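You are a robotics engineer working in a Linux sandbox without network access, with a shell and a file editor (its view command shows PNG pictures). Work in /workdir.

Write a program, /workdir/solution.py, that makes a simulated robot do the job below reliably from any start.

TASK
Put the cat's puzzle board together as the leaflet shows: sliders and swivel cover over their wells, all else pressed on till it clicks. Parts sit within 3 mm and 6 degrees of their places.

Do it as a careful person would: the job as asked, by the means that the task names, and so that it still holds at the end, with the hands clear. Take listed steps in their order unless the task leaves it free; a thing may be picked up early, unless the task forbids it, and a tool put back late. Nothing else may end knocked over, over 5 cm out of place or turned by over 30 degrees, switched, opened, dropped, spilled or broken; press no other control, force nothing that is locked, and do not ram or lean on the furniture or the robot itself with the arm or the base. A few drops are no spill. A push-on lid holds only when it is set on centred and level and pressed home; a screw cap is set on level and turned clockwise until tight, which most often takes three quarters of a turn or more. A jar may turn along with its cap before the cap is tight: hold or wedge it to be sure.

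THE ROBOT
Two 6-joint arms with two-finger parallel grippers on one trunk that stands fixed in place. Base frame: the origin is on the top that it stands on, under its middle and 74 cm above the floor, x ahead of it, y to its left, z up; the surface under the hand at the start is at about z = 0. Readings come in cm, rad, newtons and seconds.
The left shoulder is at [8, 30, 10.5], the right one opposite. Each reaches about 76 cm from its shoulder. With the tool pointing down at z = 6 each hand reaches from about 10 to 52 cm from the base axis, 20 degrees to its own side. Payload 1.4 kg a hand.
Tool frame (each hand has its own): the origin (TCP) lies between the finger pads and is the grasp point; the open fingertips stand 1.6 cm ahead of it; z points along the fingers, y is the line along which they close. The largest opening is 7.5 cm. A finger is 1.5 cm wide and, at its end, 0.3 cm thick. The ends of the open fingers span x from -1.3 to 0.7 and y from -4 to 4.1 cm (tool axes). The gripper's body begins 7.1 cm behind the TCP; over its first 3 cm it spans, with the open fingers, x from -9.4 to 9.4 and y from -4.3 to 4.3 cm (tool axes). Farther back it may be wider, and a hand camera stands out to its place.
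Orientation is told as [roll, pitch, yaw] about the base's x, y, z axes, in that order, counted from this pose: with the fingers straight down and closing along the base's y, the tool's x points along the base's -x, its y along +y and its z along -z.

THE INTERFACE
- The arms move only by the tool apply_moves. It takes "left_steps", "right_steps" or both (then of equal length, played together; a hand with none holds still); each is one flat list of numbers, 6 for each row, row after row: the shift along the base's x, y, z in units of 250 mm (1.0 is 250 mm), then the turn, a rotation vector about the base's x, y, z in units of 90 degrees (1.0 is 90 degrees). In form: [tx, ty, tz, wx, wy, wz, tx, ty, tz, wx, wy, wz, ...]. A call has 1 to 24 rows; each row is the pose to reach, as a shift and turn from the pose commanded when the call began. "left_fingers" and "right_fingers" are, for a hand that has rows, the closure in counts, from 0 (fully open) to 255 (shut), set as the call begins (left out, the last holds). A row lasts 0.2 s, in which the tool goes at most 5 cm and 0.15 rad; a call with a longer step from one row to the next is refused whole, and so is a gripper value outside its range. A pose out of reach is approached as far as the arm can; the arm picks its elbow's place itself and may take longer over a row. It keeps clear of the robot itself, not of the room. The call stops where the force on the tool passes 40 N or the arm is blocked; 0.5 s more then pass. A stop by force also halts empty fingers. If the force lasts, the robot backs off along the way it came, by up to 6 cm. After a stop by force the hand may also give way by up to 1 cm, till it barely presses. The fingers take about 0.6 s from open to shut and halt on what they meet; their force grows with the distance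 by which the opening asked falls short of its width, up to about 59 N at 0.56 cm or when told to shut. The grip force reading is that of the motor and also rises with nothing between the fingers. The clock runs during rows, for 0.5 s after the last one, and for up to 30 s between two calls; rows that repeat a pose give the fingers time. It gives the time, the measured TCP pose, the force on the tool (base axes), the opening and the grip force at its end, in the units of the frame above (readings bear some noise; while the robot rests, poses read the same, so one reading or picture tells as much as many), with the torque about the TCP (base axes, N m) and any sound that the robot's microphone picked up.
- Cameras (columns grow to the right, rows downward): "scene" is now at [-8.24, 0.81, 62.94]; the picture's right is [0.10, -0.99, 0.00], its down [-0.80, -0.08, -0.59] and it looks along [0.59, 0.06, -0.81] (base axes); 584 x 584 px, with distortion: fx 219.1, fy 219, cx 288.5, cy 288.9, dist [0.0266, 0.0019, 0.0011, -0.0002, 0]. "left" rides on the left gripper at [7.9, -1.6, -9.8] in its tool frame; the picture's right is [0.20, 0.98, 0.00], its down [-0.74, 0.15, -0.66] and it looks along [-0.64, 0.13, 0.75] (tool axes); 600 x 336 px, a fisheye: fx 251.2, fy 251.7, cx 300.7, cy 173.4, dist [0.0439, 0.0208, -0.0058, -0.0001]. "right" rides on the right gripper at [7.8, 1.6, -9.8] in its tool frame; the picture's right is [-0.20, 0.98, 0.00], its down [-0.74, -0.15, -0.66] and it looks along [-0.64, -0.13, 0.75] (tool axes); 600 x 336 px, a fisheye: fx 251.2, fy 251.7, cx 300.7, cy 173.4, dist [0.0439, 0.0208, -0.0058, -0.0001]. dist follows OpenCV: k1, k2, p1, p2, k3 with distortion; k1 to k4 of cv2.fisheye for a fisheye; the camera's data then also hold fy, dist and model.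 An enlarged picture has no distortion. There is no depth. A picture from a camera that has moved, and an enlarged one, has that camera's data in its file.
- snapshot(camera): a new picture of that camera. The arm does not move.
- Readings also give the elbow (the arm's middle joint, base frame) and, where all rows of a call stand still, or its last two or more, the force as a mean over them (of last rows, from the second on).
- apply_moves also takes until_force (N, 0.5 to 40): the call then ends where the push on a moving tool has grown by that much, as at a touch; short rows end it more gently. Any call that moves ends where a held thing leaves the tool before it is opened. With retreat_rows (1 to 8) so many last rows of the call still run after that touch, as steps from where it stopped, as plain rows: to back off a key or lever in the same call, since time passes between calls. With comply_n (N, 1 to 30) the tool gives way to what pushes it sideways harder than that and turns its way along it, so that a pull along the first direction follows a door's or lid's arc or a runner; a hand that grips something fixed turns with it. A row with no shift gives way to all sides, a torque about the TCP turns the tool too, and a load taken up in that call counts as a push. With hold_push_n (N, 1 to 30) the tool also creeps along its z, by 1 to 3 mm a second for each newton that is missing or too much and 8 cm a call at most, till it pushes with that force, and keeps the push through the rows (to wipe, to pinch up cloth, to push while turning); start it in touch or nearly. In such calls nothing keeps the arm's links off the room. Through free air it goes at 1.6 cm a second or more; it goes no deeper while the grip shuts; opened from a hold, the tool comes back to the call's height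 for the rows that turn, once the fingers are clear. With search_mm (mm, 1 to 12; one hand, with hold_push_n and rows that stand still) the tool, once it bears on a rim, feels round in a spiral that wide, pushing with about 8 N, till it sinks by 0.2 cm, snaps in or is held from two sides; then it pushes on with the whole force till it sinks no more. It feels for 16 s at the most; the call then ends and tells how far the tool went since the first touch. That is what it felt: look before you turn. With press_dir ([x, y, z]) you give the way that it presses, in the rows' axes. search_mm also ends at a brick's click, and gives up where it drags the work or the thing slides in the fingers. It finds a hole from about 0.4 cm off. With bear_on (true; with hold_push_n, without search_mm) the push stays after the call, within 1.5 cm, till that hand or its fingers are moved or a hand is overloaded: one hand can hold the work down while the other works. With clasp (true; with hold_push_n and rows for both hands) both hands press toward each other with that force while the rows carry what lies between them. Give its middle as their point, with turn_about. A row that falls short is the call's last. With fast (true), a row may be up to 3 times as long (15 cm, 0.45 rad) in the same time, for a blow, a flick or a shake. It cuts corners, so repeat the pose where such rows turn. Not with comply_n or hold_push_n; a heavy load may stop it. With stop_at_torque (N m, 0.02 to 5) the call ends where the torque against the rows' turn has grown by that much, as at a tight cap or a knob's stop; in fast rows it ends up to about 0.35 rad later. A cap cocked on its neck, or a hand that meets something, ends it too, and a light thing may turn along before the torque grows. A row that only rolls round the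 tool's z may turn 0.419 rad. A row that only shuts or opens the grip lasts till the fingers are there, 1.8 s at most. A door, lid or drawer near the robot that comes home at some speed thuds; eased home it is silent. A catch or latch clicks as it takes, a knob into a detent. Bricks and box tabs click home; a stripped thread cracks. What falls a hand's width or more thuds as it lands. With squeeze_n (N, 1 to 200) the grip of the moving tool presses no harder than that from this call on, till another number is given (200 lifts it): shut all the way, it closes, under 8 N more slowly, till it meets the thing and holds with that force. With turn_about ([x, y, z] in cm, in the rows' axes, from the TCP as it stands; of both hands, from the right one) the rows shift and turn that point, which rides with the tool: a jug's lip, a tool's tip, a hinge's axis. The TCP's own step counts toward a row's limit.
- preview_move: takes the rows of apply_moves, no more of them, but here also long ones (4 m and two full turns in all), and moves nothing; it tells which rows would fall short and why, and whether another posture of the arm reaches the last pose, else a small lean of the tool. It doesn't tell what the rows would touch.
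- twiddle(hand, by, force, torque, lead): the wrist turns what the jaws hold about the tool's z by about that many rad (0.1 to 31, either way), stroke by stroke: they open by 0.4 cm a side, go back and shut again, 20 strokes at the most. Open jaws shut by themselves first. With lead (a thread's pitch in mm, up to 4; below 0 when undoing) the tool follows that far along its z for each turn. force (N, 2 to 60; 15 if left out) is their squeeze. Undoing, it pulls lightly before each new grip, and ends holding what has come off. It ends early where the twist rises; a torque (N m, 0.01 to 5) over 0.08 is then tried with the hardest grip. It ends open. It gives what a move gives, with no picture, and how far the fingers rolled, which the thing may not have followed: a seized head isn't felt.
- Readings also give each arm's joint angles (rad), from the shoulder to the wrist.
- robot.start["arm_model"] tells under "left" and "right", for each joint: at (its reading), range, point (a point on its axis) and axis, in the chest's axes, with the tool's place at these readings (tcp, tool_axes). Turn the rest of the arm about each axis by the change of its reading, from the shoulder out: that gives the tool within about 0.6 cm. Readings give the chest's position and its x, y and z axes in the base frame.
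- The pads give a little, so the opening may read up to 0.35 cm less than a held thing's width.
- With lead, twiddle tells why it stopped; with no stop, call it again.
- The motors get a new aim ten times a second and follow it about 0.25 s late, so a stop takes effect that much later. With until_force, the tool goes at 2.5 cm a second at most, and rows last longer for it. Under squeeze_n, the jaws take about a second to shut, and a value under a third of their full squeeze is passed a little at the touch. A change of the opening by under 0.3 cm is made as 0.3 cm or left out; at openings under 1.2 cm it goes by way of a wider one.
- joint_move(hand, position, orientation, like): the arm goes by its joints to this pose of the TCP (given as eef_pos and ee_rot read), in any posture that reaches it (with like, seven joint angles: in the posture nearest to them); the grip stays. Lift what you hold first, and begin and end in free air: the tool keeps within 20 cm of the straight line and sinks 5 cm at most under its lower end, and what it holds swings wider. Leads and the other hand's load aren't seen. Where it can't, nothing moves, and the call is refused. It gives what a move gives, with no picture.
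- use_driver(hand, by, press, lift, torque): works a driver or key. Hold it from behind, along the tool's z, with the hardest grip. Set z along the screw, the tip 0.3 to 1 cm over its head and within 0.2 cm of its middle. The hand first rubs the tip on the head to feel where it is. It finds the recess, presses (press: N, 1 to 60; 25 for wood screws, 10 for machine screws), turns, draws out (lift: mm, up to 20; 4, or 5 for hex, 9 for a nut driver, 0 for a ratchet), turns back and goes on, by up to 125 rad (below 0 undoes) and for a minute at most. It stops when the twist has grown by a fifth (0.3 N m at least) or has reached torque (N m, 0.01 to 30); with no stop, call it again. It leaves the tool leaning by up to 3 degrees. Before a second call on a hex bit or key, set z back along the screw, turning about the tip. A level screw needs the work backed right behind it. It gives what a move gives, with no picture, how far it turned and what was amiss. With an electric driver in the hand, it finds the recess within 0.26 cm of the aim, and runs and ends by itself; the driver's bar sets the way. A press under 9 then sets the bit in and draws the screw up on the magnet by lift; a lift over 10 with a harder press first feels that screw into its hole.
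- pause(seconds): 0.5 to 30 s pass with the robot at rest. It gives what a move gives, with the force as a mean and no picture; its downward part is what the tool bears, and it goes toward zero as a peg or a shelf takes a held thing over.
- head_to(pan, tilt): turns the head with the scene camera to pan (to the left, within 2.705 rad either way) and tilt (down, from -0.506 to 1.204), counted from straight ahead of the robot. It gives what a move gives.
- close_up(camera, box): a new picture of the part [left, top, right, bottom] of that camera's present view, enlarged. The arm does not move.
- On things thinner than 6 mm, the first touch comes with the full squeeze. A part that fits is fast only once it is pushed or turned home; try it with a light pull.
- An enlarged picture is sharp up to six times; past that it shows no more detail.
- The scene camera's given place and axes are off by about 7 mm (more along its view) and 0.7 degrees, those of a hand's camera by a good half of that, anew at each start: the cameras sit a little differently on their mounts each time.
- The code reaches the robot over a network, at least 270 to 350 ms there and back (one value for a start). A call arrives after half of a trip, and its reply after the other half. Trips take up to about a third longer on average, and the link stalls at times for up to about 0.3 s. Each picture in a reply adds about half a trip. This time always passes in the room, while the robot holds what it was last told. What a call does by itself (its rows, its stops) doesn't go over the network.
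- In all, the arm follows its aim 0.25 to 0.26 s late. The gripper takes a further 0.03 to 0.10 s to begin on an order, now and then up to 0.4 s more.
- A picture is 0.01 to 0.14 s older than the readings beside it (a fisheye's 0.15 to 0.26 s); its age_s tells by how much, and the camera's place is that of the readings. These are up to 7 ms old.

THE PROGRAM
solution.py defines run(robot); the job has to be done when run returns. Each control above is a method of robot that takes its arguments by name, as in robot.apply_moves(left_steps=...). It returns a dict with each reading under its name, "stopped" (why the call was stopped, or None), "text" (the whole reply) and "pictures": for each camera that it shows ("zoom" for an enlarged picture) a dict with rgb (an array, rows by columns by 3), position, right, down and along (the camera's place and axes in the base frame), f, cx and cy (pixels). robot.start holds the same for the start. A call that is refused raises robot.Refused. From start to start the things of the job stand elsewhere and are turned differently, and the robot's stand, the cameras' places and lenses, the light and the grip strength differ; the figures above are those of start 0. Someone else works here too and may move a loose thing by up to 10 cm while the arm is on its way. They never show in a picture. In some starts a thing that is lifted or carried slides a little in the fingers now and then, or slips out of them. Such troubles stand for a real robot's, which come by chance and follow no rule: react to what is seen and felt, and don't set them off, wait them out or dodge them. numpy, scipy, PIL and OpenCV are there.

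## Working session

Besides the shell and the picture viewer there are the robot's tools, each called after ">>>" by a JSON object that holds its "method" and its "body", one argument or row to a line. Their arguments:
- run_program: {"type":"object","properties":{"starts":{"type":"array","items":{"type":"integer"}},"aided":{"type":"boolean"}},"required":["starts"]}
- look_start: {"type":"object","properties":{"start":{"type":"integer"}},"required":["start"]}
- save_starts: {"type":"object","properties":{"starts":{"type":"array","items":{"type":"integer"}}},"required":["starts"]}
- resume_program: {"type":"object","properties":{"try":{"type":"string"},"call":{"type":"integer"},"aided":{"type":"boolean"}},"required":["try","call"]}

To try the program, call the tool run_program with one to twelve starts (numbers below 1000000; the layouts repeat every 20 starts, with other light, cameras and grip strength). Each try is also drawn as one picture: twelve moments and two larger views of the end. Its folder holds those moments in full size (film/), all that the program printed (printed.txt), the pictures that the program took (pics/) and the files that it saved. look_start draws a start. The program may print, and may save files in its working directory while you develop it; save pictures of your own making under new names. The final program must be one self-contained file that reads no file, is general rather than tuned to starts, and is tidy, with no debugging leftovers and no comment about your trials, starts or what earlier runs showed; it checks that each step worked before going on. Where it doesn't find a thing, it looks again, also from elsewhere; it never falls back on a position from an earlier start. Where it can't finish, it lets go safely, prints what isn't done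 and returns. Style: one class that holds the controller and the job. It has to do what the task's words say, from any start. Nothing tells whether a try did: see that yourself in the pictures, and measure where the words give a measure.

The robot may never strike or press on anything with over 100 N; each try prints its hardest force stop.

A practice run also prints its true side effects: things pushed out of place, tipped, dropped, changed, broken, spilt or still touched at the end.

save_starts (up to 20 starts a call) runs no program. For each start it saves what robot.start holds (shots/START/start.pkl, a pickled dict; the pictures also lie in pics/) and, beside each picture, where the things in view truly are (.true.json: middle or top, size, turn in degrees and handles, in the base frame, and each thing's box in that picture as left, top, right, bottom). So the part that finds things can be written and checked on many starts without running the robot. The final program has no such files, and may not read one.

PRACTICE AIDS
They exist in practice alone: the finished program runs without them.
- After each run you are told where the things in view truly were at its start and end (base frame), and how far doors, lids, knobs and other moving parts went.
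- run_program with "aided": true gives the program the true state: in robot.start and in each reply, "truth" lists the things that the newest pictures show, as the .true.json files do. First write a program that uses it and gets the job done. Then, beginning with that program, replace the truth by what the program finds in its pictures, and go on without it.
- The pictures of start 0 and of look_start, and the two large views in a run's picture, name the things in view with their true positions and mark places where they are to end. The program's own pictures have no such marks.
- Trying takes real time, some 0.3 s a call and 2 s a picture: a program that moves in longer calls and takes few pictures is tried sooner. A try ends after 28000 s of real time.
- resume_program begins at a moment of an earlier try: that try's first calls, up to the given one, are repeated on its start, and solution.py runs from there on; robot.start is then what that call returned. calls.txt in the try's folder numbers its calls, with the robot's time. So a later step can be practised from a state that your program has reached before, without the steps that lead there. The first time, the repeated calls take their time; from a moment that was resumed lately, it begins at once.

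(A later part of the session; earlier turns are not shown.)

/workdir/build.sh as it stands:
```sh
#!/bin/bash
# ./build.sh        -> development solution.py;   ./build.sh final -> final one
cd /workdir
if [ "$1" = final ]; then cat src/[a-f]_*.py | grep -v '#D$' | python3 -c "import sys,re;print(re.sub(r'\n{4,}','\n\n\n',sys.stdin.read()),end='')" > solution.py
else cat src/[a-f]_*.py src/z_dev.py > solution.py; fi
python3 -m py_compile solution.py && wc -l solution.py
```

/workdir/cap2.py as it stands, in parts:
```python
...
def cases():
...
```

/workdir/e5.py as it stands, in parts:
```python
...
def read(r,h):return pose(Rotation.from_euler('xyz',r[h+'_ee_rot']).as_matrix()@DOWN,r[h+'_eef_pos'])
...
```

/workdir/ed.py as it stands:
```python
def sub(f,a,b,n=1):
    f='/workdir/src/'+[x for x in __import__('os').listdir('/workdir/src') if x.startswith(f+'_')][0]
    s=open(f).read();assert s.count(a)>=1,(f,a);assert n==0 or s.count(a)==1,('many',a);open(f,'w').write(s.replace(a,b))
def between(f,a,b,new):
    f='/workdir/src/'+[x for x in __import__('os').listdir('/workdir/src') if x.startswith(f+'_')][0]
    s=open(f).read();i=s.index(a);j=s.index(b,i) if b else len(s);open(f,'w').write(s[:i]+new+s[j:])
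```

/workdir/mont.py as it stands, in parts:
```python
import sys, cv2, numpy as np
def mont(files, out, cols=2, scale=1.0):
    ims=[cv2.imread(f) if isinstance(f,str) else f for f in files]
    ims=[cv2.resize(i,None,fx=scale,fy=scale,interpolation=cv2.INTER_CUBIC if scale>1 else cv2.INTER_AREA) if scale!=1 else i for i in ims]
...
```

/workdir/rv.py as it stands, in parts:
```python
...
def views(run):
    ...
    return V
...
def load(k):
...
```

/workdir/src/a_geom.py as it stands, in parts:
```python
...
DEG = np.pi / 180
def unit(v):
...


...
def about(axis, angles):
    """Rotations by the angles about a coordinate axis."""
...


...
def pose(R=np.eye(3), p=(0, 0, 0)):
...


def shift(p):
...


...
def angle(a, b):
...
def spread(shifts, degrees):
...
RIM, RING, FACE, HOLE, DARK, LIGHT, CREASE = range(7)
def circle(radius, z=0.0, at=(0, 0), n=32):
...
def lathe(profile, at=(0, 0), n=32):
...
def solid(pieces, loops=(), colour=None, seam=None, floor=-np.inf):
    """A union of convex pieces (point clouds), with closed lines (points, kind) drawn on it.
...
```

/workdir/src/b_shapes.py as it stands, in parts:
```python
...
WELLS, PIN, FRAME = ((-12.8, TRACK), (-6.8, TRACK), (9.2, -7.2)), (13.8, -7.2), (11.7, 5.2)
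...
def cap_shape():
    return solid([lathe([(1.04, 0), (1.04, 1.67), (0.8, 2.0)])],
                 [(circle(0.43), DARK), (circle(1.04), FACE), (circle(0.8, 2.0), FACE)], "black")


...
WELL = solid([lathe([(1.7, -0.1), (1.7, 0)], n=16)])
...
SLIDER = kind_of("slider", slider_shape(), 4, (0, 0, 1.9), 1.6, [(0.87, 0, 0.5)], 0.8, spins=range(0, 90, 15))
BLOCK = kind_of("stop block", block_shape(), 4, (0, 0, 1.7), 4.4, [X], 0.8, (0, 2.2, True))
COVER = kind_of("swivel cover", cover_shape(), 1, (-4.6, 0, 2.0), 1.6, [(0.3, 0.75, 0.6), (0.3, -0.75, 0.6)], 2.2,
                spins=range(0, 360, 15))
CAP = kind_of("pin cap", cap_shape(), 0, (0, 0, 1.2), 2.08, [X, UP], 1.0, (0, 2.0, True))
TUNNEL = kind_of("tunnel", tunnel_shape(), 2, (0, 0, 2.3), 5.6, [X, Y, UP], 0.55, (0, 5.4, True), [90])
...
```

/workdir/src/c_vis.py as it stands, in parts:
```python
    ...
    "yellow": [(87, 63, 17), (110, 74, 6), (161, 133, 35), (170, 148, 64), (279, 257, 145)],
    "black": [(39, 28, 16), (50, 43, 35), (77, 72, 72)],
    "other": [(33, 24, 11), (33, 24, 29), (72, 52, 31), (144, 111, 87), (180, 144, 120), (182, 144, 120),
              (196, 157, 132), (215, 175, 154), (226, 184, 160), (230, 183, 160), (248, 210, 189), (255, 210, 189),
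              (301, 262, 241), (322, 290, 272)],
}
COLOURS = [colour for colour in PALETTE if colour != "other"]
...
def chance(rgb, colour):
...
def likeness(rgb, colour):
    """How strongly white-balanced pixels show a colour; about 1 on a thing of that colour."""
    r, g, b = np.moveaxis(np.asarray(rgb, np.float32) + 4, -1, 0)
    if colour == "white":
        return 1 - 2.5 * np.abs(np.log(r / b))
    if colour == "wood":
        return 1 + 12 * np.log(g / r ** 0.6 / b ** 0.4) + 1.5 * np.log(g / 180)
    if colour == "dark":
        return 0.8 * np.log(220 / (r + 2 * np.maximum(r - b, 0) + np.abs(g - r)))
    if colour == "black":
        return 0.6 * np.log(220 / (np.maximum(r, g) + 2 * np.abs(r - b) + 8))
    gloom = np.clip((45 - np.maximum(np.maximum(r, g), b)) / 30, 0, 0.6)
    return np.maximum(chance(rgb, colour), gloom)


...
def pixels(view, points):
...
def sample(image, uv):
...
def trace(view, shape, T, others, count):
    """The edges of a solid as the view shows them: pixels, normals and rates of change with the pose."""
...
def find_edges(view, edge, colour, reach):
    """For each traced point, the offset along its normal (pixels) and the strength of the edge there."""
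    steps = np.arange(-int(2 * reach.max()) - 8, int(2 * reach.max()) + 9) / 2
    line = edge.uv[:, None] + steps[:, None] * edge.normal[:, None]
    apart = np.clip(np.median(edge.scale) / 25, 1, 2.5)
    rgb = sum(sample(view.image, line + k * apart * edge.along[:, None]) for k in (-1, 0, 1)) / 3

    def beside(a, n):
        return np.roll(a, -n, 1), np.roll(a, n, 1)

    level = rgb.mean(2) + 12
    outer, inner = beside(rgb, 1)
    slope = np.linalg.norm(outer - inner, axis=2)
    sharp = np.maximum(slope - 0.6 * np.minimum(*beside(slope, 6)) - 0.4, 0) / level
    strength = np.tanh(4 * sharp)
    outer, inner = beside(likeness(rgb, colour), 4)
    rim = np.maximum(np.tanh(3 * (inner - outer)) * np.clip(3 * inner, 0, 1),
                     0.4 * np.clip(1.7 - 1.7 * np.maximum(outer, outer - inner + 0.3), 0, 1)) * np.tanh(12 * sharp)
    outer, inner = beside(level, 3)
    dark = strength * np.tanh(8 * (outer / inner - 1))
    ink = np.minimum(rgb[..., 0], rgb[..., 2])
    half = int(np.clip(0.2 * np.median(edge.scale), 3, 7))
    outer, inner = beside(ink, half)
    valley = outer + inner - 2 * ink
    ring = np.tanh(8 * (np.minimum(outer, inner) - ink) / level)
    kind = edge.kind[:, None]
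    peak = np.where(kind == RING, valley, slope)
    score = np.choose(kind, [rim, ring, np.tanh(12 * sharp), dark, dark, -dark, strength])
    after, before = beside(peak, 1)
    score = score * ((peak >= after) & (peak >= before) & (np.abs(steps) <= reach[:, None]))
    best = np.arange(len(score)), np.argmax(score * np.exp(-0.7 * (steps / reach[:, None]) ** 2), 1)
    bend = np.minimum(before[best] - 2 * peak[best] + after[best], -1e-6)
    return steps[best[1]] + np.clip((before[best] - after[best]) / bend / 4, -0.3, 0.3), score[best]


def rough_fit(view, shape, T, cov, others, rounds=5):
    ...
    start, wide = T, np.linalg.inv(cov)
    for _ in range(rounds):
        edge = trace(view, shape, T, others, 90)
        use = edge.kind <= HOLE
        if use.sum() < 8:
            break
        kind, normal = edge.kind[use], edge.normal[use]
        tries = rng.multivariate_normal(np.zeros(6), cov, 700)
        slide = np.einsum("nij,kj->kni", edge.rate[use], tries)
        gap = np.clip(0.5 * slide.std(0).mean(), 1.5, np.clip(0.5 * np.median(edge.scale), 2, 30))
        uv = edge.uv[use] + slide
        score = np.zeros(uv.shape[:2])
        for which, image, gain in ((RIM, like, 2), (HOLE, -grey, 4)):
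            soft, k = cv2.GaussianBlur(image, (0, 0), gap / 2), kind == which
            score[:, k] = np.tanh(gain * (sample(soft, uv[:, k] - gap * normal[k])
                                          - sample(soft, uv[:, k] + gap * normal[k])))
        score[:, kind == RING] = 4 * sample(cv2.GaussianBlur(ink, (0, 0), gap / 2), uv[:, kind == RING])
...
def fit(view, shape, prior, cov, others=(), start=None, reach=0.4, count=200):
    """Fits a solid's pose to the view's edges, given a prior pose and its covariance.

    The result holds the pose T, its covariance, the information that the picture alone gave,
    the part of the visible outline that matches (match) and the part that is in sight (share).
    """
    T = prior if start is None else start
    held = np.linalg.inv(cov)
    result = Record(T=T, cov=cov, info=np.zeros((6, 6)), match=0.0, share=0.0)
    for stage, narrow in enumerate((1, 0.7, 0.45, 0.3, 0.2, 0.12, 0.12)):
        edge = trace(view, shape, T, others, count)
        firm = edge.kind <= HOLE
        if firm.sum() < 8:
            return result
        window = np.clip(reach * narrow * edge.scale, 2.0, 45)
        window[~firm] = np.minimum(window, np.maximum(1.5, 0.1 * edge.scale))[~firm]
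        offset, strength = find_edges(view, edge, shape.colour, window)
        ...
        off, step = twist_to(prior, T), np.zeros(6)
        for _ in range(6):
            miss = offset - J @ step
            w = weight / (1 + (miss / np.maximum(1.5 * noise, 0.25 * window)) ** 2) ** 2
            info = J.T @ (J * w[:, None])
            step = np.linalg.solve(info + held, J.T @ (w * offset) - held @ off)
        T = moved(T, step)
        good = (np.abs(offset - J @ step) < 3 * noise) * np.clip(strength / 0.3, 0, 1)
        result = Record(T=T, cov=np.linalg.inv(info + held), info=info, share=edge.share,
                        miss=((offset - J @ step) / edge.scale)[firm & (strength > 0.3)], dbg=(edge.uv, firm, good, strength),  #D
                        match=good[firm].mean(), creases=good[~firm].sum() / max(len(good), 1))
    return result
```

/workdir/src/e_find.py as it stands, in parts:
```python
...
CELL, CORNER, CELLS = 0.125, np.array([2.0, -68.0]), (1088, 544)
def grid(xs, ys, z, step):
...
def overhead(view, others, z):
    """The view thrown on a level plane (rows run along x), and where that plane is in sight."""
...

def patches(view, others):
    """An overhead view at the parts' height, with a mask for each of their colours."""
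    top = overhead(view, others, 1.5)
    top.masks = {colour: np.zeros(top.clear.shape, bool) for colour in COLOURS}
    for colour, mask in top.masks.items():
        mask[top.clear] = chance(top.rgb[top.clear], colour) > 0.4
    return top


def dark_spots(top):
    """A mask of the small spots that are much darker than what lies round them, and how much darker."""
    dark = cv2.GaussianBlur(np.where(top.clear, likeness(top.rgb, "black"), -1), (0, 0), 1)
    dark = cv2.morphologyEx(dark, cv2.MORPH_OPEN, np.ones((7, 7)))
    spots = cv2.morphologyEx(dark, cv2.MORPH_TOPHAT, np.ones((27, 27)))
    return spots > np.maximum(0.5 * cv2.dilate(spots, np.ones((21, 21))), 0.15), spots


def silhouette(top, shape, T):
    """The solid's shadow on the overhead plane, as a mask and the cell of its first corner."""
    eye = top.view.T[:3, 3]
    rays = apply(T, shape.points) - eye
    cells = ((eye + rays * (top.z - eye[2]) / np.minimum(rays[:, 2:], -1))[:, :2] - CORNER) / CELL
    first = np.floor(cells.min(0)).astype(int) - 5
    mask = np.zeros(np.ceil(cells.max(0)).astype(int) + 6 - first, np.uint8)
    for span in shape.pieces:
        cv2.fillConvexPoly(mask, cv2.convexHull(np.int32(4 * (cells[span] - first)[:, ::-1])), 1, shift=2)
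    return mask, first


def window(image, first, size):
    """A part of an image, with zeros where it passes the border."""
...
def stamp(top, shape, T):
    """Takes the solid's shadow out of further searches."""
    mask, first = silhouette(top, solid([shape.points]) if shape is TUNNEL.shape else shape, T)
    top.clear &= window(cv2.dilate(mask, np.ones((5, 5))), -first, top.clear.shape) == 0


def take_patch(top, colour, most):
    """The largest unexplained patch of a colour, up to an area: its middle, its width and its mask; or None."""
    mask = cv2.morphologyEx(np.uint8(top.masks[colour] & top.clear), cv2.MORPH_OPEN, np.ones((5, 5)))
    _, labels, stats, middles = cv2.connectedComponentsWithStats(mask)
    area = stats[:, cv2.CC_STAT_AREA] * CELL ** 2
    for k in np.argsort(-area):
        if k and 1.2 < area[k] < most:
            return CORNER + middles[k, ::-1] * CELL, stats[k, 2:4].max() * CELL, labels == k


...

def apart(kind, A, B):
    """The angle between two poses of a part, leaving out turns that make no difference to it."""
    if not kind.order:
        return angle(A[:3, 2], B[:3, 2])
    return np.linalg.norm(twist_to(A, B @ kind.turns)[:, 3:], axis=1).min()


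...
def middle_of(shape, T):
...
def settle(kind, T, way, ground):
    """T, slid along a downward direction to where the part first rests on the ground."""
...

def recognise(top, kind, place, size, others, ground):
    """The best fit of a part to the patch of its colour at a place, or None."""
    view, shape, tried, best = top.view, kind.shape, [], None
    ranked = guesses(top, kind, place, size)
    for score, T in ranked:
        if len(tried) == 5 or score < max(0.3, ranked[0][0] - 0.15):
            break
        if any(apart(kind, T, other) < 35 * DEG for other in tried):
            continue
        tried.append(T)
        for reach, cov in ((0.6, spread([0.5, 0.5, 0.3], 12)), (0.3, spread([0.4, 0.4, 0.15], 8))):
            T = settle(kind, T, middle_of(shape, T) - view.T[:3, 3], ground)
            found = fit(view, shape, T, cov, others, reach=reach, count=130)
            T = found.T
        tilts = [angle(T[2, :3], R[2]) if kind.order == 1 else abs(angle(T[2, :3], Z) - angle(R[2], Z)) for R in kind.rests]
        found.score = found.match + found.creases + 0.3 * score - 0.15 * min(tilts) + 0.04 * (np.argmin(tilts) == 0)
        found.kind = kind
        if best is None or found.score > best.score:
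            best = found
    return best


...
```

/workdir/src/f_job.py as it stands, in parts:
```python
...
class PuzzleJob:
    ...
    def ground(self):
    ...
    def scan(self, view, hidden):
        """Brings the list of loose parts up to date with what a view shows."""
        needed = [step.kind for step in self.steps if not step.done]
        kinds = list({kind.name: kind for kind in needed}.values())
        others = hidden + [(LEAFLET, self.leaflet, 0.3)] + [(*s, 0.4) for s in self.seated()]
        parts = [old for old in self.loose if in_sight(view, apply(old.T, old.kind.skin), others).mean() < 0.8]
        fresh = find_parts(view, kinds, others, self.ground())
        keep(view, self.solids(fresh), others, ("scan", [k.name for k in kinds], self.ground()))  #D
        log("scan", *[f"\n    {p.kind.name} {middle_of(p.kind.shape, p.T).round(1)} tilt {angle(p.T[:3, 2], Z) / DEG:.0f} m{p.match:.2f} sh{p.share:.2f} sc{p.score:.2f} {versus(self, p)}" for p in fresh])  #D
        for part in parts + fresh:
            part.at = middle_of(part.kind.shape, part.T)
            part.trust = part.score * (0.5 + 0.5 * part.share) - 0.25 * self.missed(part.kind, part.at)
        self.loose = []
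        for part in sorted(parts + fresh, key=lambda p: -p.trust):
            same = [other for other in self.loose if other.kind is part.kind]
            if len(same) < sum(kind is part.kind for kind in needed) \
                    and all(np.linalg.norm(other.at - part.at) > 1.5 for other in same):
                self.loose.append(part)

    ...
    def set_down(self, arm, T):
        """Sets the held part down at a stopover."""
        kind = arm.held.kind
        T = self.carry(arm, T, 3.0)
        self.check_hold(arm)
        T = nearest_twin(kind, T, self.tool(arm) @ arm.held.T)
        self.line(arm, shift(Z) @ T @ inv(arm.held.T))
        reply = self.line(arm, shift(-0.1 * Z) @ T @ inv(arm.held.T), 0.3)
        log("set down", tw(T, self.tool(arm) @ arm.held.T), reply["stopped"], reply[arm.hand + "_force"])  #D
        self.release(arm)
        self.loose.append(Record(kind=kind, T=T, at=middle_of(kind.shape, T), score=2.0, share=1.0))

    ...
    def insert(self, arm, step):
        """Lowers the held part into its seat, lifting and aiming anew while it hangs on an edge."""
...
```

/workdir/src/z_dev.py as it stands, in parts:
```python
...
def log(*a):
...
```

View /workdir/v/a.png

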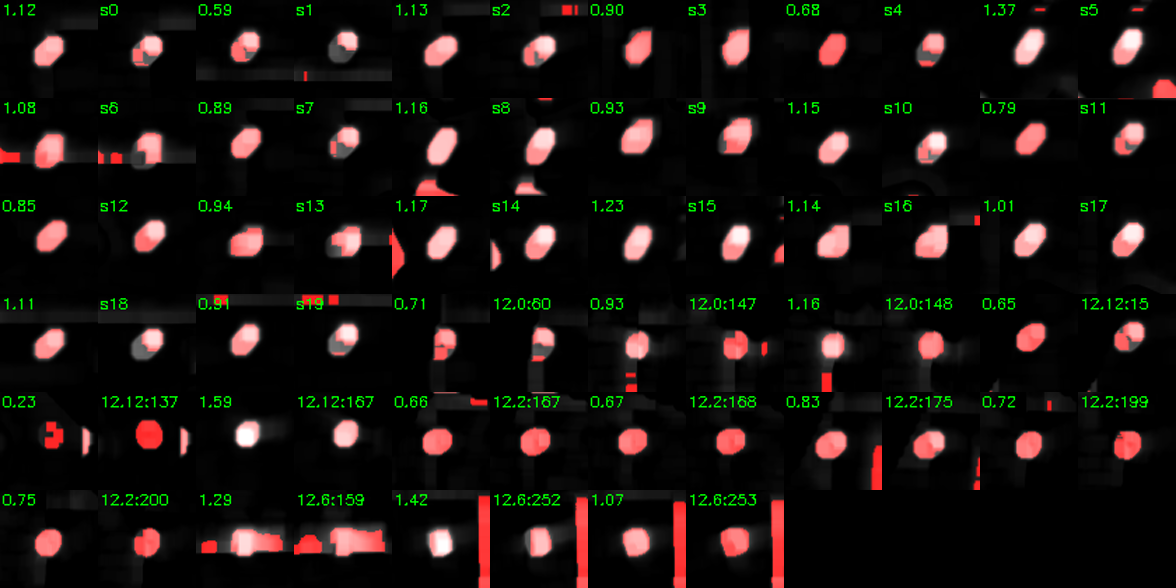

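```bash
cd /workdir; python3 - <<'E'
import sys;sys.path.insert(0,'/workdir')
from ed import *
sub('c','''        return 0.6 * np.log(220 / (np.maximum(r, g) + 2 * np.abs(r - b) + 8))''','''        return 0.6 * np.log(220 / (np.maximum(r, g) + np.abs(r - b) + 8))''')
between('e','def patches(','def silhouette','''def patches(view, others):
    """An overhead view at the parts' height, with a mask for each of their colours."""
    top = overhead(view, others, 1.5)
    top.masks = {colour: np.zeros(top.clear.shape, bool) for colour in COLOURS}
    for colour, mask in top.masks.items():
        mask[top.clear] = chance(top.rgb[top.clear], colour) > 0.4
    return top


def dark_spots(top):
    """A mask of the small spots that are much darker than what lies round them."""
    dark = cv2.GaussianBlur(np.where(top.clear, likeness(top.rgb, "black"), 1), (0, 0), 1)
    dark = cv2.morphologyEx(dark, cv2.MORPH_OPEN, np.ones((7, 7)))
    spots = cv2.morphologyEx(dark, cv2.MORPH_TOPHAT, np.ones((25, 25))) * cv2.erode(np.uint8(top.clear), np.ones((5, 5)))
    return spots > np.maximum(0.4 * cv2.dilate(spots, np.ones((21, 21))), 0.16)


''')
between('e','def take_patch(','def apart(','''def take_patch(top, colour):
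    """The most likely unexplained patch of a colour: its middle, its width and its mask; or None."""
    mask = cv2.morphologyEx(np.uint8(top.masks[colour] & top.clear), cv2.MORPH_OPEN, np.ones((5, 5)))
    _, labels, stats, middles = cv2.connectedComponentsWithStats(mask)
    area, width = stats[:, cv2.CC_STAT_AREA] * CELL ** 2, stats[:, 2:4].max(1) * CELL
    for k in np.argsort(np.abs(np.log(area / 5)) + np.log(width ** 2 / area) if colour == "black" else -area):
        if k and 1.2 < area[k] < 200:
            return CORNER + middles[k, ::-1] * CELL, width[k], labels == k


def evidence(top, colour, place, reach):
    """Round a place: where a colour shows, where no part's colour shows, and the cell of the first corner."""
    first = np.int32((place - CORNER - reach) / CELL)
    masks = top.masks[colour], ~np.any(list(top.masks.values()), 0)
    return *(window(mask & top.clear, first, [2 * reach / CELL] * 2) for mask in masks), first


def shadow_match(top, seen, shape, T):
    """How well a solid's shadow matches the evidence at each level shift, and the first of these shifts in cells."""
    own, bare, first = seen
    mask, corner = silhouette(top, shape, T)
    if max(mask.shape) >= len(own):
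        return np.zeros((1, 1)), np.zeros(2)
    band = np.float32(cv2.dilate(mask, np.ones((7, 7))) - mask)
    return (cv2.matchTemplate(own - bare, np.float32(mask), cv2.TM_CCORR)
            - 0.7 * cv2.matchTemplate(own, band, cv2.TM_CCORR)) / mask.sum(), first - corner


def guesses(top, seen, kind, place):
    """Poses of a part near a place whose shadows match the evidence nearly best, the best first."""
    found = []
    for R in kind.rests:
        level = abs(R[2, 2]) > 0.99
        span = (360 / kind.order if kind.order else 1) if level else 360
        for turned in about(Z, np.arange(0, span, 15) * DEG) @ R:
            T = pose(turned, np.r_[place, top.z] - turned @ kind.shape.middle)
            score, first = shadow_match(top, seen, kind.shape, T)
            cell = first + np.unravel_index(score.argmax(), score.shape)
            found.append((score.max() + 0.05 * level, shift(np.r_[cell * CELL, 0]) @ T))
    least = max(0.3, max(score for score, _ in found) - 0.2)
    return [T for score, T in sorted(found, key=lambda f: -f[0]) if score > least]


''')
between('e','def recognise(',None,'''def recognise(top, kind, place, size, others, ground, known):
    """The best fit of a part to the patch of its colour at a place, or None.

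    A known part at that place gives a further guess, and its earlier sights help to judge the guesses.
    The fit's lead tells how far it beats those that are turned differently.
    """
    view, shape, eye = top.view, kind.shape, top.view.T[:3, 3]
    seen = evidence(top, shape.colour, place, size / 2 + 2.5 * shape.radius + 1)
    ray = unit(np.r_[place, top.z] - eye)
    known = [old for old in known if old.kind is kind and np.linalg.norm(np.cross(old.at - eye, ray)) < size / 2 + 1]
    starts, fits = [], []
    for T in guesses(top, seen, kind, place):
        if len(starts) < (12 if kind is CAP else 6) and all(apart(kind, T, other) > 25 * DEG for other in starts):
            starts.append(T)
    for T in starts + [old.T for old in known]:
        for reach, cov in ((0.6, spread([0.5, 0.5, 0.3], 12)), (0.3, spread([0.4, 0.4, 0.15], 8))):
            T = settle(kind, T, middle_of(shape, T) - eye, ground)
            part = fit(view, shape, T, cov, others, reach=reach, count=130)
            T = part.T
        part.kind, part.at = kind, middle_of(shape, T)
        earlier = [sight for old in known if np.linalg.norm(old.at - part.at) < 1.5 for sight in old.sights][:2]
        part.sights = [(view, list(others))] + earlier
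        checks = [part] + [fit(old, shape, T, part.cov + spread(0.3, 1.5), hiding, reach=0.5, count=130)
                           for old, hiding in earlier]
        score, first = shadow_match(top, seen, shape, T)
        tilts = [angle(T[2, :3], R[2]) if kind.order == 1 else abs(angle(T[2, :3], Z) - angle(R[2], Z)) for R in kind.rests]
        part.shadow = window(score, -first, (1, 1))[0, 0]
        part.score = (np.average([c.match + c.creases for c in checks], weights=[c.share + 0.01 for c in checks])
                      + 0.3 * part.shadow - 0.15 * min(tilts) + 0.04 * (np.argmin(tilts) == 0))
        part.checks = [round(float(c.match + c.creases), 2) for c in checks]  #D
        fits.append(part)
    best = max((part for part in fits if part.match > 0.4), key=lambda part: part.score, default=None)
    if best:
        best.lead = best.score - max((part.score for part in fits if np.linalg.norm(part.at - best.at) < 2
                                      and apart(kind, part.T, best.T) > 20 * DEG), default=0)
        best.all = [(p.T, p.score, p.checks, p.shadow) for p in fits]  #D
    return best


def find_parts(view, kinds, others, ground, known):
    """The parts of these kinds that the view shows, each as a fit with its kind and a score."""
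    top, others, parts = patches(view, others), list(others), []
    for at in WELLS:
        stamp(top, WELL, ground[0][1] @ shift([*at, 0]))
    for colour in COLOURS + ["black"]:
        rivals = [kind for kind in kinds if kind.shape.colour == colour]
        if rivals and colour == "black":
            top.masks = {colour: dark_spots(top)}
        for _ in range(6 if rivals else 0):
            patch = take_patch(top, colour)
            if patch is None:
                break
            fits = [recognise(top, kind, *patch[:2], others, ground, known) for kind in rivals]
            best = max((part for part in fits if part and part.score > 0.6), key=lambda part: part.score, default=None)
            if best:
                parts.append(best)
                stamp(top, best.kind.shape, best.T)
                others.append((best.kind.shape, best.T, 0.15))
            if not best or top.clear[patch[2]].mean() > 0.9:
                top.masks[colour] &= ~patch[2]
    return parts
''')
sub('e','silhouette(top, solid([shape.points]) if shape is TUNNEL.shape else shape, T)','silhouette(top, shape, T)')
sub('c','''    "black": [(39, 28, 16), (50, 43, 35), (77, 72, 72)],
    "other": [(33, 24, 11), (33, 24, 29), (72, 52, 31), (144, 111, 87), (180, 144, 120), (182, 144, 120),
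              (196, 157, 132), (215, 175, 154), (226, 184, 160), (230, 183, 160), (248, 210, 189), (255, 210, 189),
              (301, 262, 241), (322, 290, 272)],''','''    "other": [(39, 28, 16), (50, 43, 35), (77, 72, 72), (33, 24, 11), (33, 24, 29), (72, 52, 31), (144, 111, 87),
              (180, 144, 120), (182, 144, 120), (196, 157, 132), (215, 175, 154), (226, 184, 160), (230, 183, 160),
              (248, 210, 189), (255, 210, 189), (301, 262, 241), (322, 290, 272)],''')
sub('c','info=np.zeros((6, 6)), match=0.0, share=0.0)','match=0.0, creases=0.0, share=0.0)')
sub('c','info=info, share=edge.share,','share=edge.share,')
sub('c','''The result holds the pose T, its covariance, the information that the picture alone gave,
    the part of the visible outline that matches (match) and the part that is in sight (share).''','''The result holds the pose T, its covariance, the part of the visible outline that matches (match),
    how much the faint edges add to that (creases) and the part of the outline that is in sight (share).''')
sub('f','find_parts(view, kinds, others, self.ground())','find_parts(view, kinds, others, self.ground(), self.loose)')
sub('f','''            part.at = middle_of(part.kind.shape, part.T)
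''','')
sub('f','score=2.0, share=1.0))','score=2.0, share=1.0, sights=[]))')
sub('f','sc{p.score:.2f} ','sc{p.score:.2f} ld{p.lead:.2f} {p.checks} ')
E
./build.sh; cat > cap4.py <<'E'
exec(open('/workdir/cap2.py').read().split("if __name__=='__main__':\n    ims")[0])
ims=[]
for name,v,o,g,c,t in cases():
    if name[:4]=='12.6' and int(name[5:])>270:continue
    t0=time.time();P=find_parts(v,[SLIDER,BLOCK,COVER,TUNNEL,CAP],o,g,[]);P=[p for p in P if p.kind is CAP]
    print(name,t['tilt'],'%.0fs'%(time.time()-t0),*['| d%.1f t%.0f m%.2f s%.2f ld%.2f'%(np.linalg.norm(p.at-c),angle(p.T[:3,2],Z)/DEG,p.match,p.score,p.lead) for p in P])
E
OMP_NUM_THREADS=1 python3 cap4.py
```

```text
1615 solution.py
s0 0 2s | d0.3 t3 m0.98 s1.25 ld0.21
s1 0 3s | d0.1 t2 m0.98 s1.25 ld0.16
s2 0 2s | d0.3 t3 m0.98 s1.23 ld0.18
s3 134 3s | d1.5 t73 m0.89 s1.01 ld0.08
s4 0 3s | d0.2 t4 m0.97 s1.20 ld0.22
s5 0 3s | d0.1 t5 m0.94 s1.14 ld0.04
s6 90 3s | d0.4 t90 m0.89 s1.08 ld0.04
s7 0 3s | d0.3 t4 m0.98 s1.23 ld0.23
s8 0 2s | d0.1 t4 m0.98 s1.22 ld0.13
s9 90 3s | d0.7 t91 m0.81 s1.15 ld0.17
s10 0 3s | d0.2 t4 m0.98 s1.21 ld0.19
s11 0 3s | d0.6 t4 m0.98 s1.21 ld0.20
s12 0 2s | d0.7 t3 m0.98 s1.22 ld0.18
s13 90 3s | d1.1 t157 m0.81 s0.96 ld0.03
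s14 0 2s | d0.1 t5 m0.97 s1.19 ld0.20
s15 0 3s | d0.1 t4 m0.97 s1.18 ld0.07
s16 90 3s | d1.3 t8 m0.81 s1.07 ld0.02
s17 0 2s | d0.3 t3 m0.98 s1.23 ld0.19
s18 0 3s | d0.2 t4 m0.98 s1.21 ld0.19
s19 0 2s | d0.2 t4 m0.97 s1.19 ld0.19
12.0:60 0 1s
12.0:147 0 1s | d0.2 t1 m0.87 s1.14 ld0.35
12.0:148 0 1s | d0.1 t170 m0.62 s0.85 ld0.03
12.12:15 0 1s | d0.5 t2 m0.92 s1.17 ld0.12
12.12:137 0 0s
12.12:167 0 0s | d0.7 t1 m0.99 s1.23 ld0.41
12.2:167 0 1s | d0.4 t1 m0.91 s1.23 ld0.08
12.2:168 0 1s | d0.4 t2 m0.89 s1.20 ld0.13
12.2:175 0 1s | d0.4 t1 m0.91 s1.20 ld0.09
12.2:199 0 1s | d0.3 t177 m0.94 s1.20 ld0.01
12.2:200 0 1s | d0.3 t2 m0.86 s1.18 ld0.11
12.6:159 90 2s | d0.3 t86 m0.67 s0.91 ld0.01 | d2.7 t110 m0.60 s0.70 ld0.07
12.6:252 90 1s | d0.2 t85 m0.82 s0.99 ld0.02
12.6:253 90 3s | d0.2 t95 m0.77 s0.99 ld0.00 | d54.3 t101 m0.60 s0.66 ld0.01
12.6:268 90 1s | d0.2 t85 m0.89 s1.07 ld0.06
12.6:269 90 2s | d0.3 t95 m0.82 s1.02 ld0.01 | d55.5 t109 m0.71 s0.79 ld0.08
```

```bash
cd /workdir; cat > cap5.py <<'E'
exec(open('/workdir/cap2.py').read().split("if __name__=='__main__':\n    ims")[0])
ims=[]
for name,v,o,g,c,t in cases():
    if name not in sys.argv[1:]:continue
    P=find_parts(v,[CAP],o,g,[]);p=min(P,key=lambda p:np.linalg.norm(p.at-c));u=pixels(v,p.at[None])[0];S=int(np.linalg.norm(pixels(v,p.at[None]+v.T[:3,0]*2)[0]-u)*2)
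    base=cv2.resize(cv2.getRectSubPix(np.uint8(255*np.clip(v.image/130,0,1)**.7)[...,::-1].copy(),(S,S),tuple(u)),(240,240),interpolation=cv2.INTER_CUBIC)
    ims.append(base.copy())
    for T,s,ch,sh in sorted(p.all,key=lambda a:-a[1])[:4]:
        f=fit(v,CAP.shape,T,spread(.05,1),o,reach=.1,count=130);im=base.copy()
        for q,fi,gd,st in zip(*f.dbg):cv2.circle(im,tuple(np.int32(((q-u)*240/S+120)*16)),20,(0,int(255*gd),int(255*(1-gd))),-1,cv2.LINE_AA,4)
        cv2.putText(im,'t%.0f s%.2f %s sh%.2f'%(angle(T[:3,2],Z)/DEG,s,ch,sh),(2,14),0,.45,(255,0,0),1);ims.append(im)
mont(ims,'v/a.png',5,1)
E
OMP_NUM_THREADS=1 python3 cap5.py 12.6:252 12.6:159 12.2:199 s16
```

```text
(no output)
```

View /workdir/v/a.png

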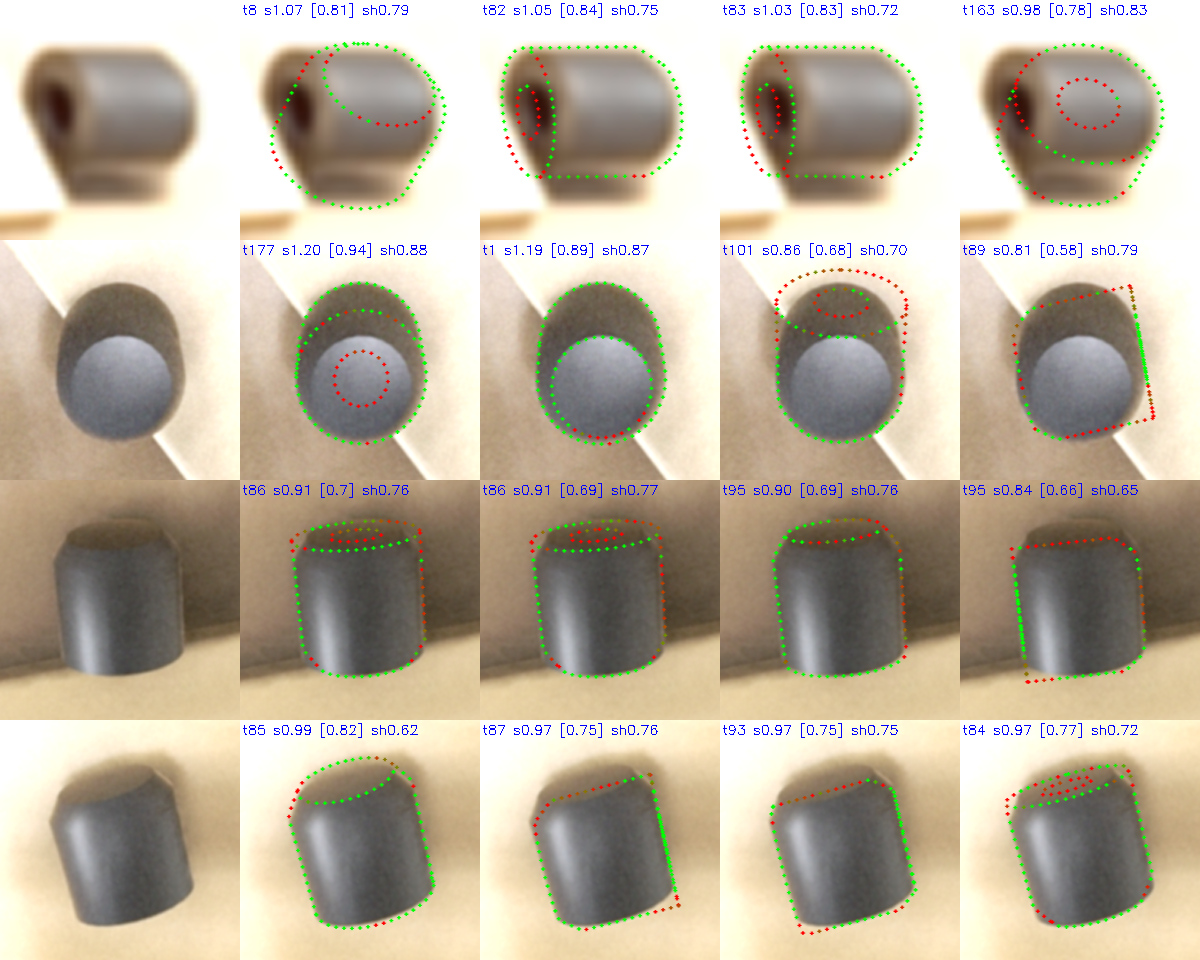

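```bash
cd /workdir; cat > cap6.py <<'E'
exec(open('/workdir/rv.py').read().split("if __name__")[0])
from scipy.optimize import minimize
K=[]
for run in('012_start0','012_start2','012_start12'):
    V=[k for k in views(run) if k['items'] and k['items'][0][0]=='black' and k['more'][0]!='scan']
    m=[k for k in V if k['more'][0]=='measure'][-1];K.append((*load(m),m['more'][1]))
    v,o=load(V[0]);T=V[0]['items'][0][2];K.append((v,o,pose(p=[*T[:2,3],.8])))
def mk(r,hc,rt,h):return solid([lathe([(r,0),(r,hc),(rt,h)],n=64)],[(circle(rt,h,n=64),FACE)],'black')
G=[]
for v,o,T in K:
    L=cv2.GaussianBlur(np.log(v.image+8),(0,0),1.2);G.append((cv2.Sobel(L,-1,1,0)/8,cv2.Sobel(L,-1,0,1)/8))
def sc(i,sh,T):
    v,o,_=K[i];e=trace(v,sh,T,o,200);g=sample(G[i][0],e.uv)*e.normal[:,:1]+sample(G[i][1],e.uv)*e.normal[:,1:]
    return np.sqrt(np.linalg.norm(g,axis=1)).mean()
for i,(v,o,T) in enumerate(K):
    best=None
    for r0 in(1.0,1.04):
        T0=fit(v,mk(r0,1.67,.78,2),T,spread([.3,.3,.01],.1),o).T
        f=lambda p:-sc(i,mk(*p[:4]),shift([p[4],p[5],0])@T0)
        x0=np.array([r0,1.67,.78,2,0,0]);r=minimize(f,x0,method='Nelder-Mead',options=dict(initial_simplex=np.vstack([x0,x0+.03*np.eye(6)]),maxfev=400))
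        if best is None or r.fun<best.fun:best=r
    print(i,best.x.round(3),round(best.fun,3))
E
OMP_NUM_THREADS=1 python3 cap6.py
```

```text
0 [ 1.05  1.66  0.8   1.98 -0.01 -0.01] -0.512
1 [ 1.03  1.54  0.8   1.92  0.03 -0.05] -0.463
2 [ 1.05  1.63  0.8   2.03 -0.    0.01] -0.494
3 [ 1.07  1.49  0.82  1.88  0.06 -0.04] -0.438
4 [ 1.03  1.66  0.79  2.02 -0.01 -0.  ] -0.532
5 [ 1.04  1.6   0.8   1.91  0.03 -0.03] -0.444
```

```bash
cd /workdir; cat t7.py | head -30; python3 - <<'E'
import pickle
G=pickle.load(open('/workdir/v/GT.pkl','rb'));print(type(G),len(G))
E
```

```text
from rv import *
ims=[]
for run,n in(('009_start6',118),('009_start6',112),('009_start0',194),('009_start0',23),('009_start0',26)):
    k=[k for k in views(run) if k['n']==n][0];v,o=load(k);c,T,cov=k['more'][:3];sh=shape_of(*k['items'][0][:2])
    f=fit(v,sh,T,cov,o,count=260);ims.append(marks(v,f,str(n)));print(n,tw(T,f.T))
for n in (156,183,185):
    k=[k for k in views('009_start6') if k['n']==n][0];v,o=load(k)
    if n!=185:G=[(BASE,k['more'][2][0])]+[(BOARD,T) for T in k['more'][2][1:]]
    P=find_parts(v,[CAP],o,G);print([(p.score,angle(p.T[:3,2],Z)/DEG,p.share) for p in P])
    ims.append(marks(v,P[0]) if P else np.uint8(np.clip(likeness(v.image,'black')*255,0,255))[...,None].repeat(3,2))
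mont(ims,'v/a.png',4,.66)
<class 'dict'> 20
```

```bash
cd /workdir; python3 - <<'E'
import sys;sys.path.insert(0,'/workdir')
from ed import *
sub('c','''    apart = np.clip(np.median(edge.scale) / 25, 1, 2.5)
    rgb = sum(sample(view.image, line + k * apart * edge.along[:, None]) for k in (-1, 0, 1)) / 3
''','''    sideways = np.linspace(-1, 1, 5) * np.clip(np.median(edge.scale) / 16, 1, 4.5)
    rgb = np.mean([sample(view.image, line + k * edge.along[:, None]) for k in sideways], 0)
''')
sub('c','''    strength = np.tanh(4 * sharp)
''','''    strength = np.tanh(4 * sharp)
    face = np.tanh(12 * np.maximum(sharp - np.median(slope) / level, 0))
''')
sub('c','[rim, ring, np.tanh(12 * sharp), dark','[rim, ring, face, dark')
sub('c','creases=good[~firm].sum() / max(len(good), 1))','creases=np.mean(good * (edge.kind != RIM)))')
sub('c','how much the faint edges add to that','how much of its inner edges show')
sub('b','[(circle(0.43), DARK), (circle(1.04), FACE)','[(circle(0.43), HOLE), (circle(1.04), FACE)')
sub('b','(1.04, 1.67)','(1.04, 1.65)')
E
OMP_NUM_THREADS=1 python3 cap4.py | grep -v ' 0 .s | d0.. t. m0.9. s1... ld0.[2-9].$'
```

```text
s3 134 2s | d1.6 t72 m0.88 s1.00 ld0.08
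s6 90 2s | d0.5 t17 m0.76 s1.07 ld0.04
s9 90 2s | d0.9 t7 m0.74 s1.15 ld0.11
s13 90 2s | d0.6 t93 m0.75 s1.09 ld0.06
s16 90 2s | d1.3 t7 m0.73 s1.10 ld0.03
12.0:60 0 0s
12.0:147 0 1s | d0.2 t1 m0.79 s1.36 ld0.58
12.0:148 0 1s | d0.1 t3 m0.53 s0.92 ld0.09
12.12:137 0 0s
12.12:167 0 0s | d0.7 t1 m0.82 s1.26 ld0.57
12.2:167 0 1s | d0.4 t1 m0.87 s1.45 ld0.55
12.2:168 0 1s | d0.4 t2 m0.88 s1.45 ld0.52
12.2:199 0 1s | d0.4 t1 m0.80 s1.29 ld0.39
12.2:200 0 1s | d0.3 t2 m0.87 s1.43 ld0.52
12.6:159 90 1s | d0.5 t95 m0.65 s0.83 ld0.03 | d2.7 t110 m0.59 s0.71 ld0.12
12.6:252 90 1s | d0.4 t93 m0.75 s0.97 ld0.00
12.6:253 90 2s | d0.4 t87 m0.78 s0.99 ld0.02 | d54.4 t100 m0.54 s0.66 ld0.01
12.6:268 90 0s | d0.4 t93 m0.76 s0.98 ld0.00
12.6:269 90 2s | d0.3 t95 m0.81 s1.01 ld0.01 | d55.2 t6 m0.55 s0.68 ld0.02
```

```bash
cd /workdir; sed -i 's/\[:4\]:/[:7]:/; s/a.png.,5,1/a.png'"'"',8,.7/' cap5.py; OMP_NUM_THREADS=1 python3 cap5.py 12.6:252 12.6:159 s9 s6
```

```text
(no output)
```

View /workdir/v/a.png

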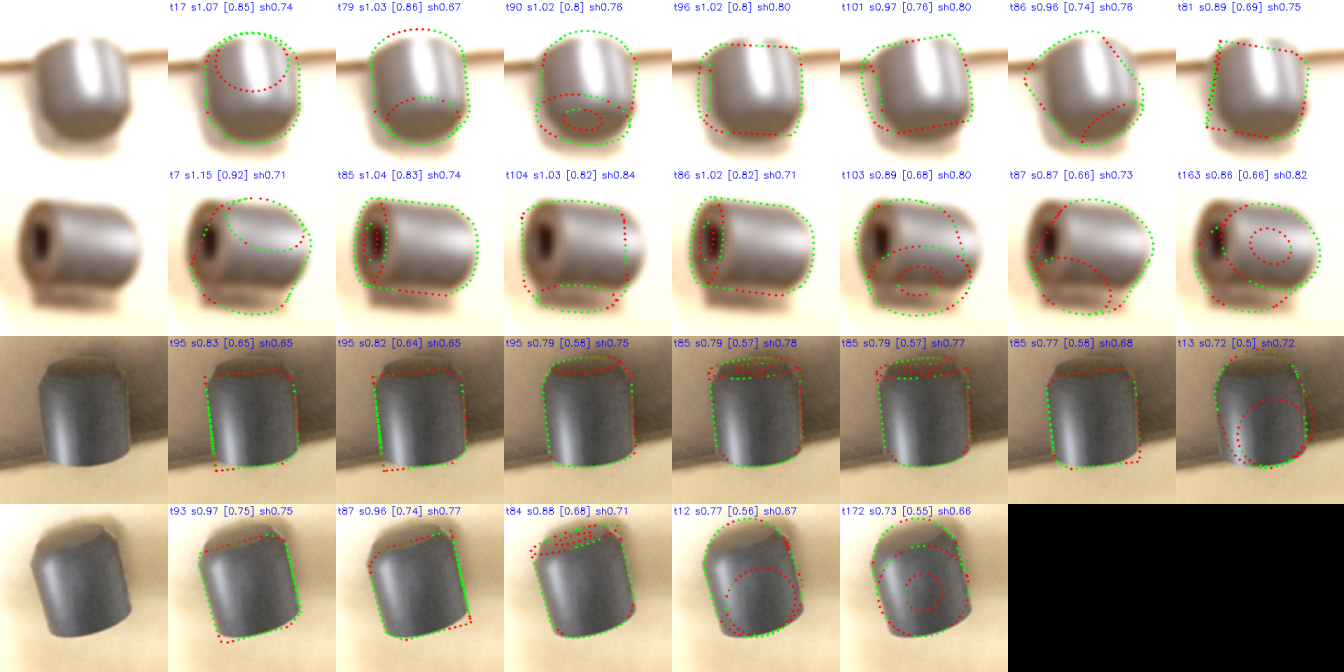

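```bash
cd /workdir; cat > cap7.py <<'E'
exec(open('/workdir/cap2.py').read().split("if __name__=='__main__':\n    ims")[0])
def grain(view, soft):
    level = cv2.GaussianBlur(np.log(view.image + 12), (0, 0), 1.0)
    slope = np.sum((cv2.Sobel(level, -1, 1, 0) + 1j * cv2.Sobel(level, -1, 0, 1)) ** 2, 2) / 64
    size = np.sqrt(np.abs(slope))
    field = slope / (size ** 2 + 1e-9) * np.tanh(GAIN * np.maximum(size - cv2.GaussianBlur(size, (0, 0), 2.5), 0))
    return np.hypot(1, soft/1.2)*cv2.GaussianBlur(np.float32(np.dstack([field.real, field.imag])), (0, 0), soft)
GAIN=120
def search(v,kind,at,o):
    sh=kind.shape;scale=v.f[0]/np.linalg.norm(at-v.T[:3,3]);F=grain(v,.04*scale)
    sl=grid((-.64,.65),(-.64,.65),0,.08).reshape(-1,3)@v.T[:3,:3].T;out=[]
    for tilt,step in((0,360),(180,360),(90,6),(45,15),(135,15)):
        for R in about(Z,np.arange(0,360,step)*DEG)@about(Y,tilt*DEG):
            T=pose(R,at-R@sh.middle);e=trace(v,sh,T,o,80)
            n=(e.normal@[1,1j])**2
            s=np.einsum('knj,nj->k',sample(F,e.uv+np.einsum('nij,kj->kni',e.rate[...,:3],sl)),np.c_[n.real,n.imag])/np.sqrt(45*max(len(n),20))
            out.append((s.max(),shift(sl[s.argmax()])@T))
    out.sort(key=lambda a:-a[0]);B=[]
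    for s,T in out:
        if all(apart(kind,T,U)>25*DEG for _,U in B):B.append((s,T))
    return B,F
ims=[]
for name,v,o,g,c,t in cases():
    if name not in sys.argv[1:]:continue
    P=find_parts(v,[CAP],o,g,[]);p=min(P,key=lambda p:np.linalg.norm(p.at-c));u=pixels(v,p.at[None])[0];S=int(np.linalg.norm(pixels(v,p.at[None]+v.T[:3,0]*2)[0]-u)*2)
    at=v.T[:3,3]+(p.at-v.T[:3,3])*(c[2]-v.T[2,3])/(p.at[2]-v.T[2,3])
    t0=time.time();B,F=search(v,CAP,at,o);print(name,time.time()-t0)
    crop=lambda im:cv2.resize(cv2.getRectSubPix(im,(S,S),tuple(u)),(240,240),interpolation=cv2.INTER_CUBIC)
    base=crop(np.uint8(255*np.clip(v.image/200,0,1)**.6)[...,::-1].copy())
    ims.append(crop(np.uint8(np.clip(np.linalg.norm(F,axis=2)*200,0,255))[...,None].repeat(3,2)))
    for s,T in B[:3]:
        im=base.copy()
        for q in trace(v,CAP.shape,T,o,80).uv:cv2.circle(im,tuple(np.int32(((q-u)*240/S+120)*16)),24,(0,0,255),-1,cv2.LINE_AA,4)
        cv2.putText(im,'t%.0f s%.2f'%(angle(T[:3,2],Z)/DEG,s),(2,20),0,.7,(255,0,0),2);ims.append(im)
mont(ims,'v/a.png',8,.66)
E
OMP_NUM_THREADS=1 python3 cap7.py 12.6:252 12.6:159 s9 s6 s3 s13 s16 12.0:147 12.6:253 s5
```

```text
s3 0.358640193939209
s5 0.34940123558044434
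s6 0.3502795696258545
s9 0.3475501537322998
s13 0.3482792377471924
s16 0.34175586700439453
12.0:147 0.29388976097106934
12.6:159 0.29023027420043945
12.6:252 0.29378223419189453
12.6:253 0.29098987579345703
```

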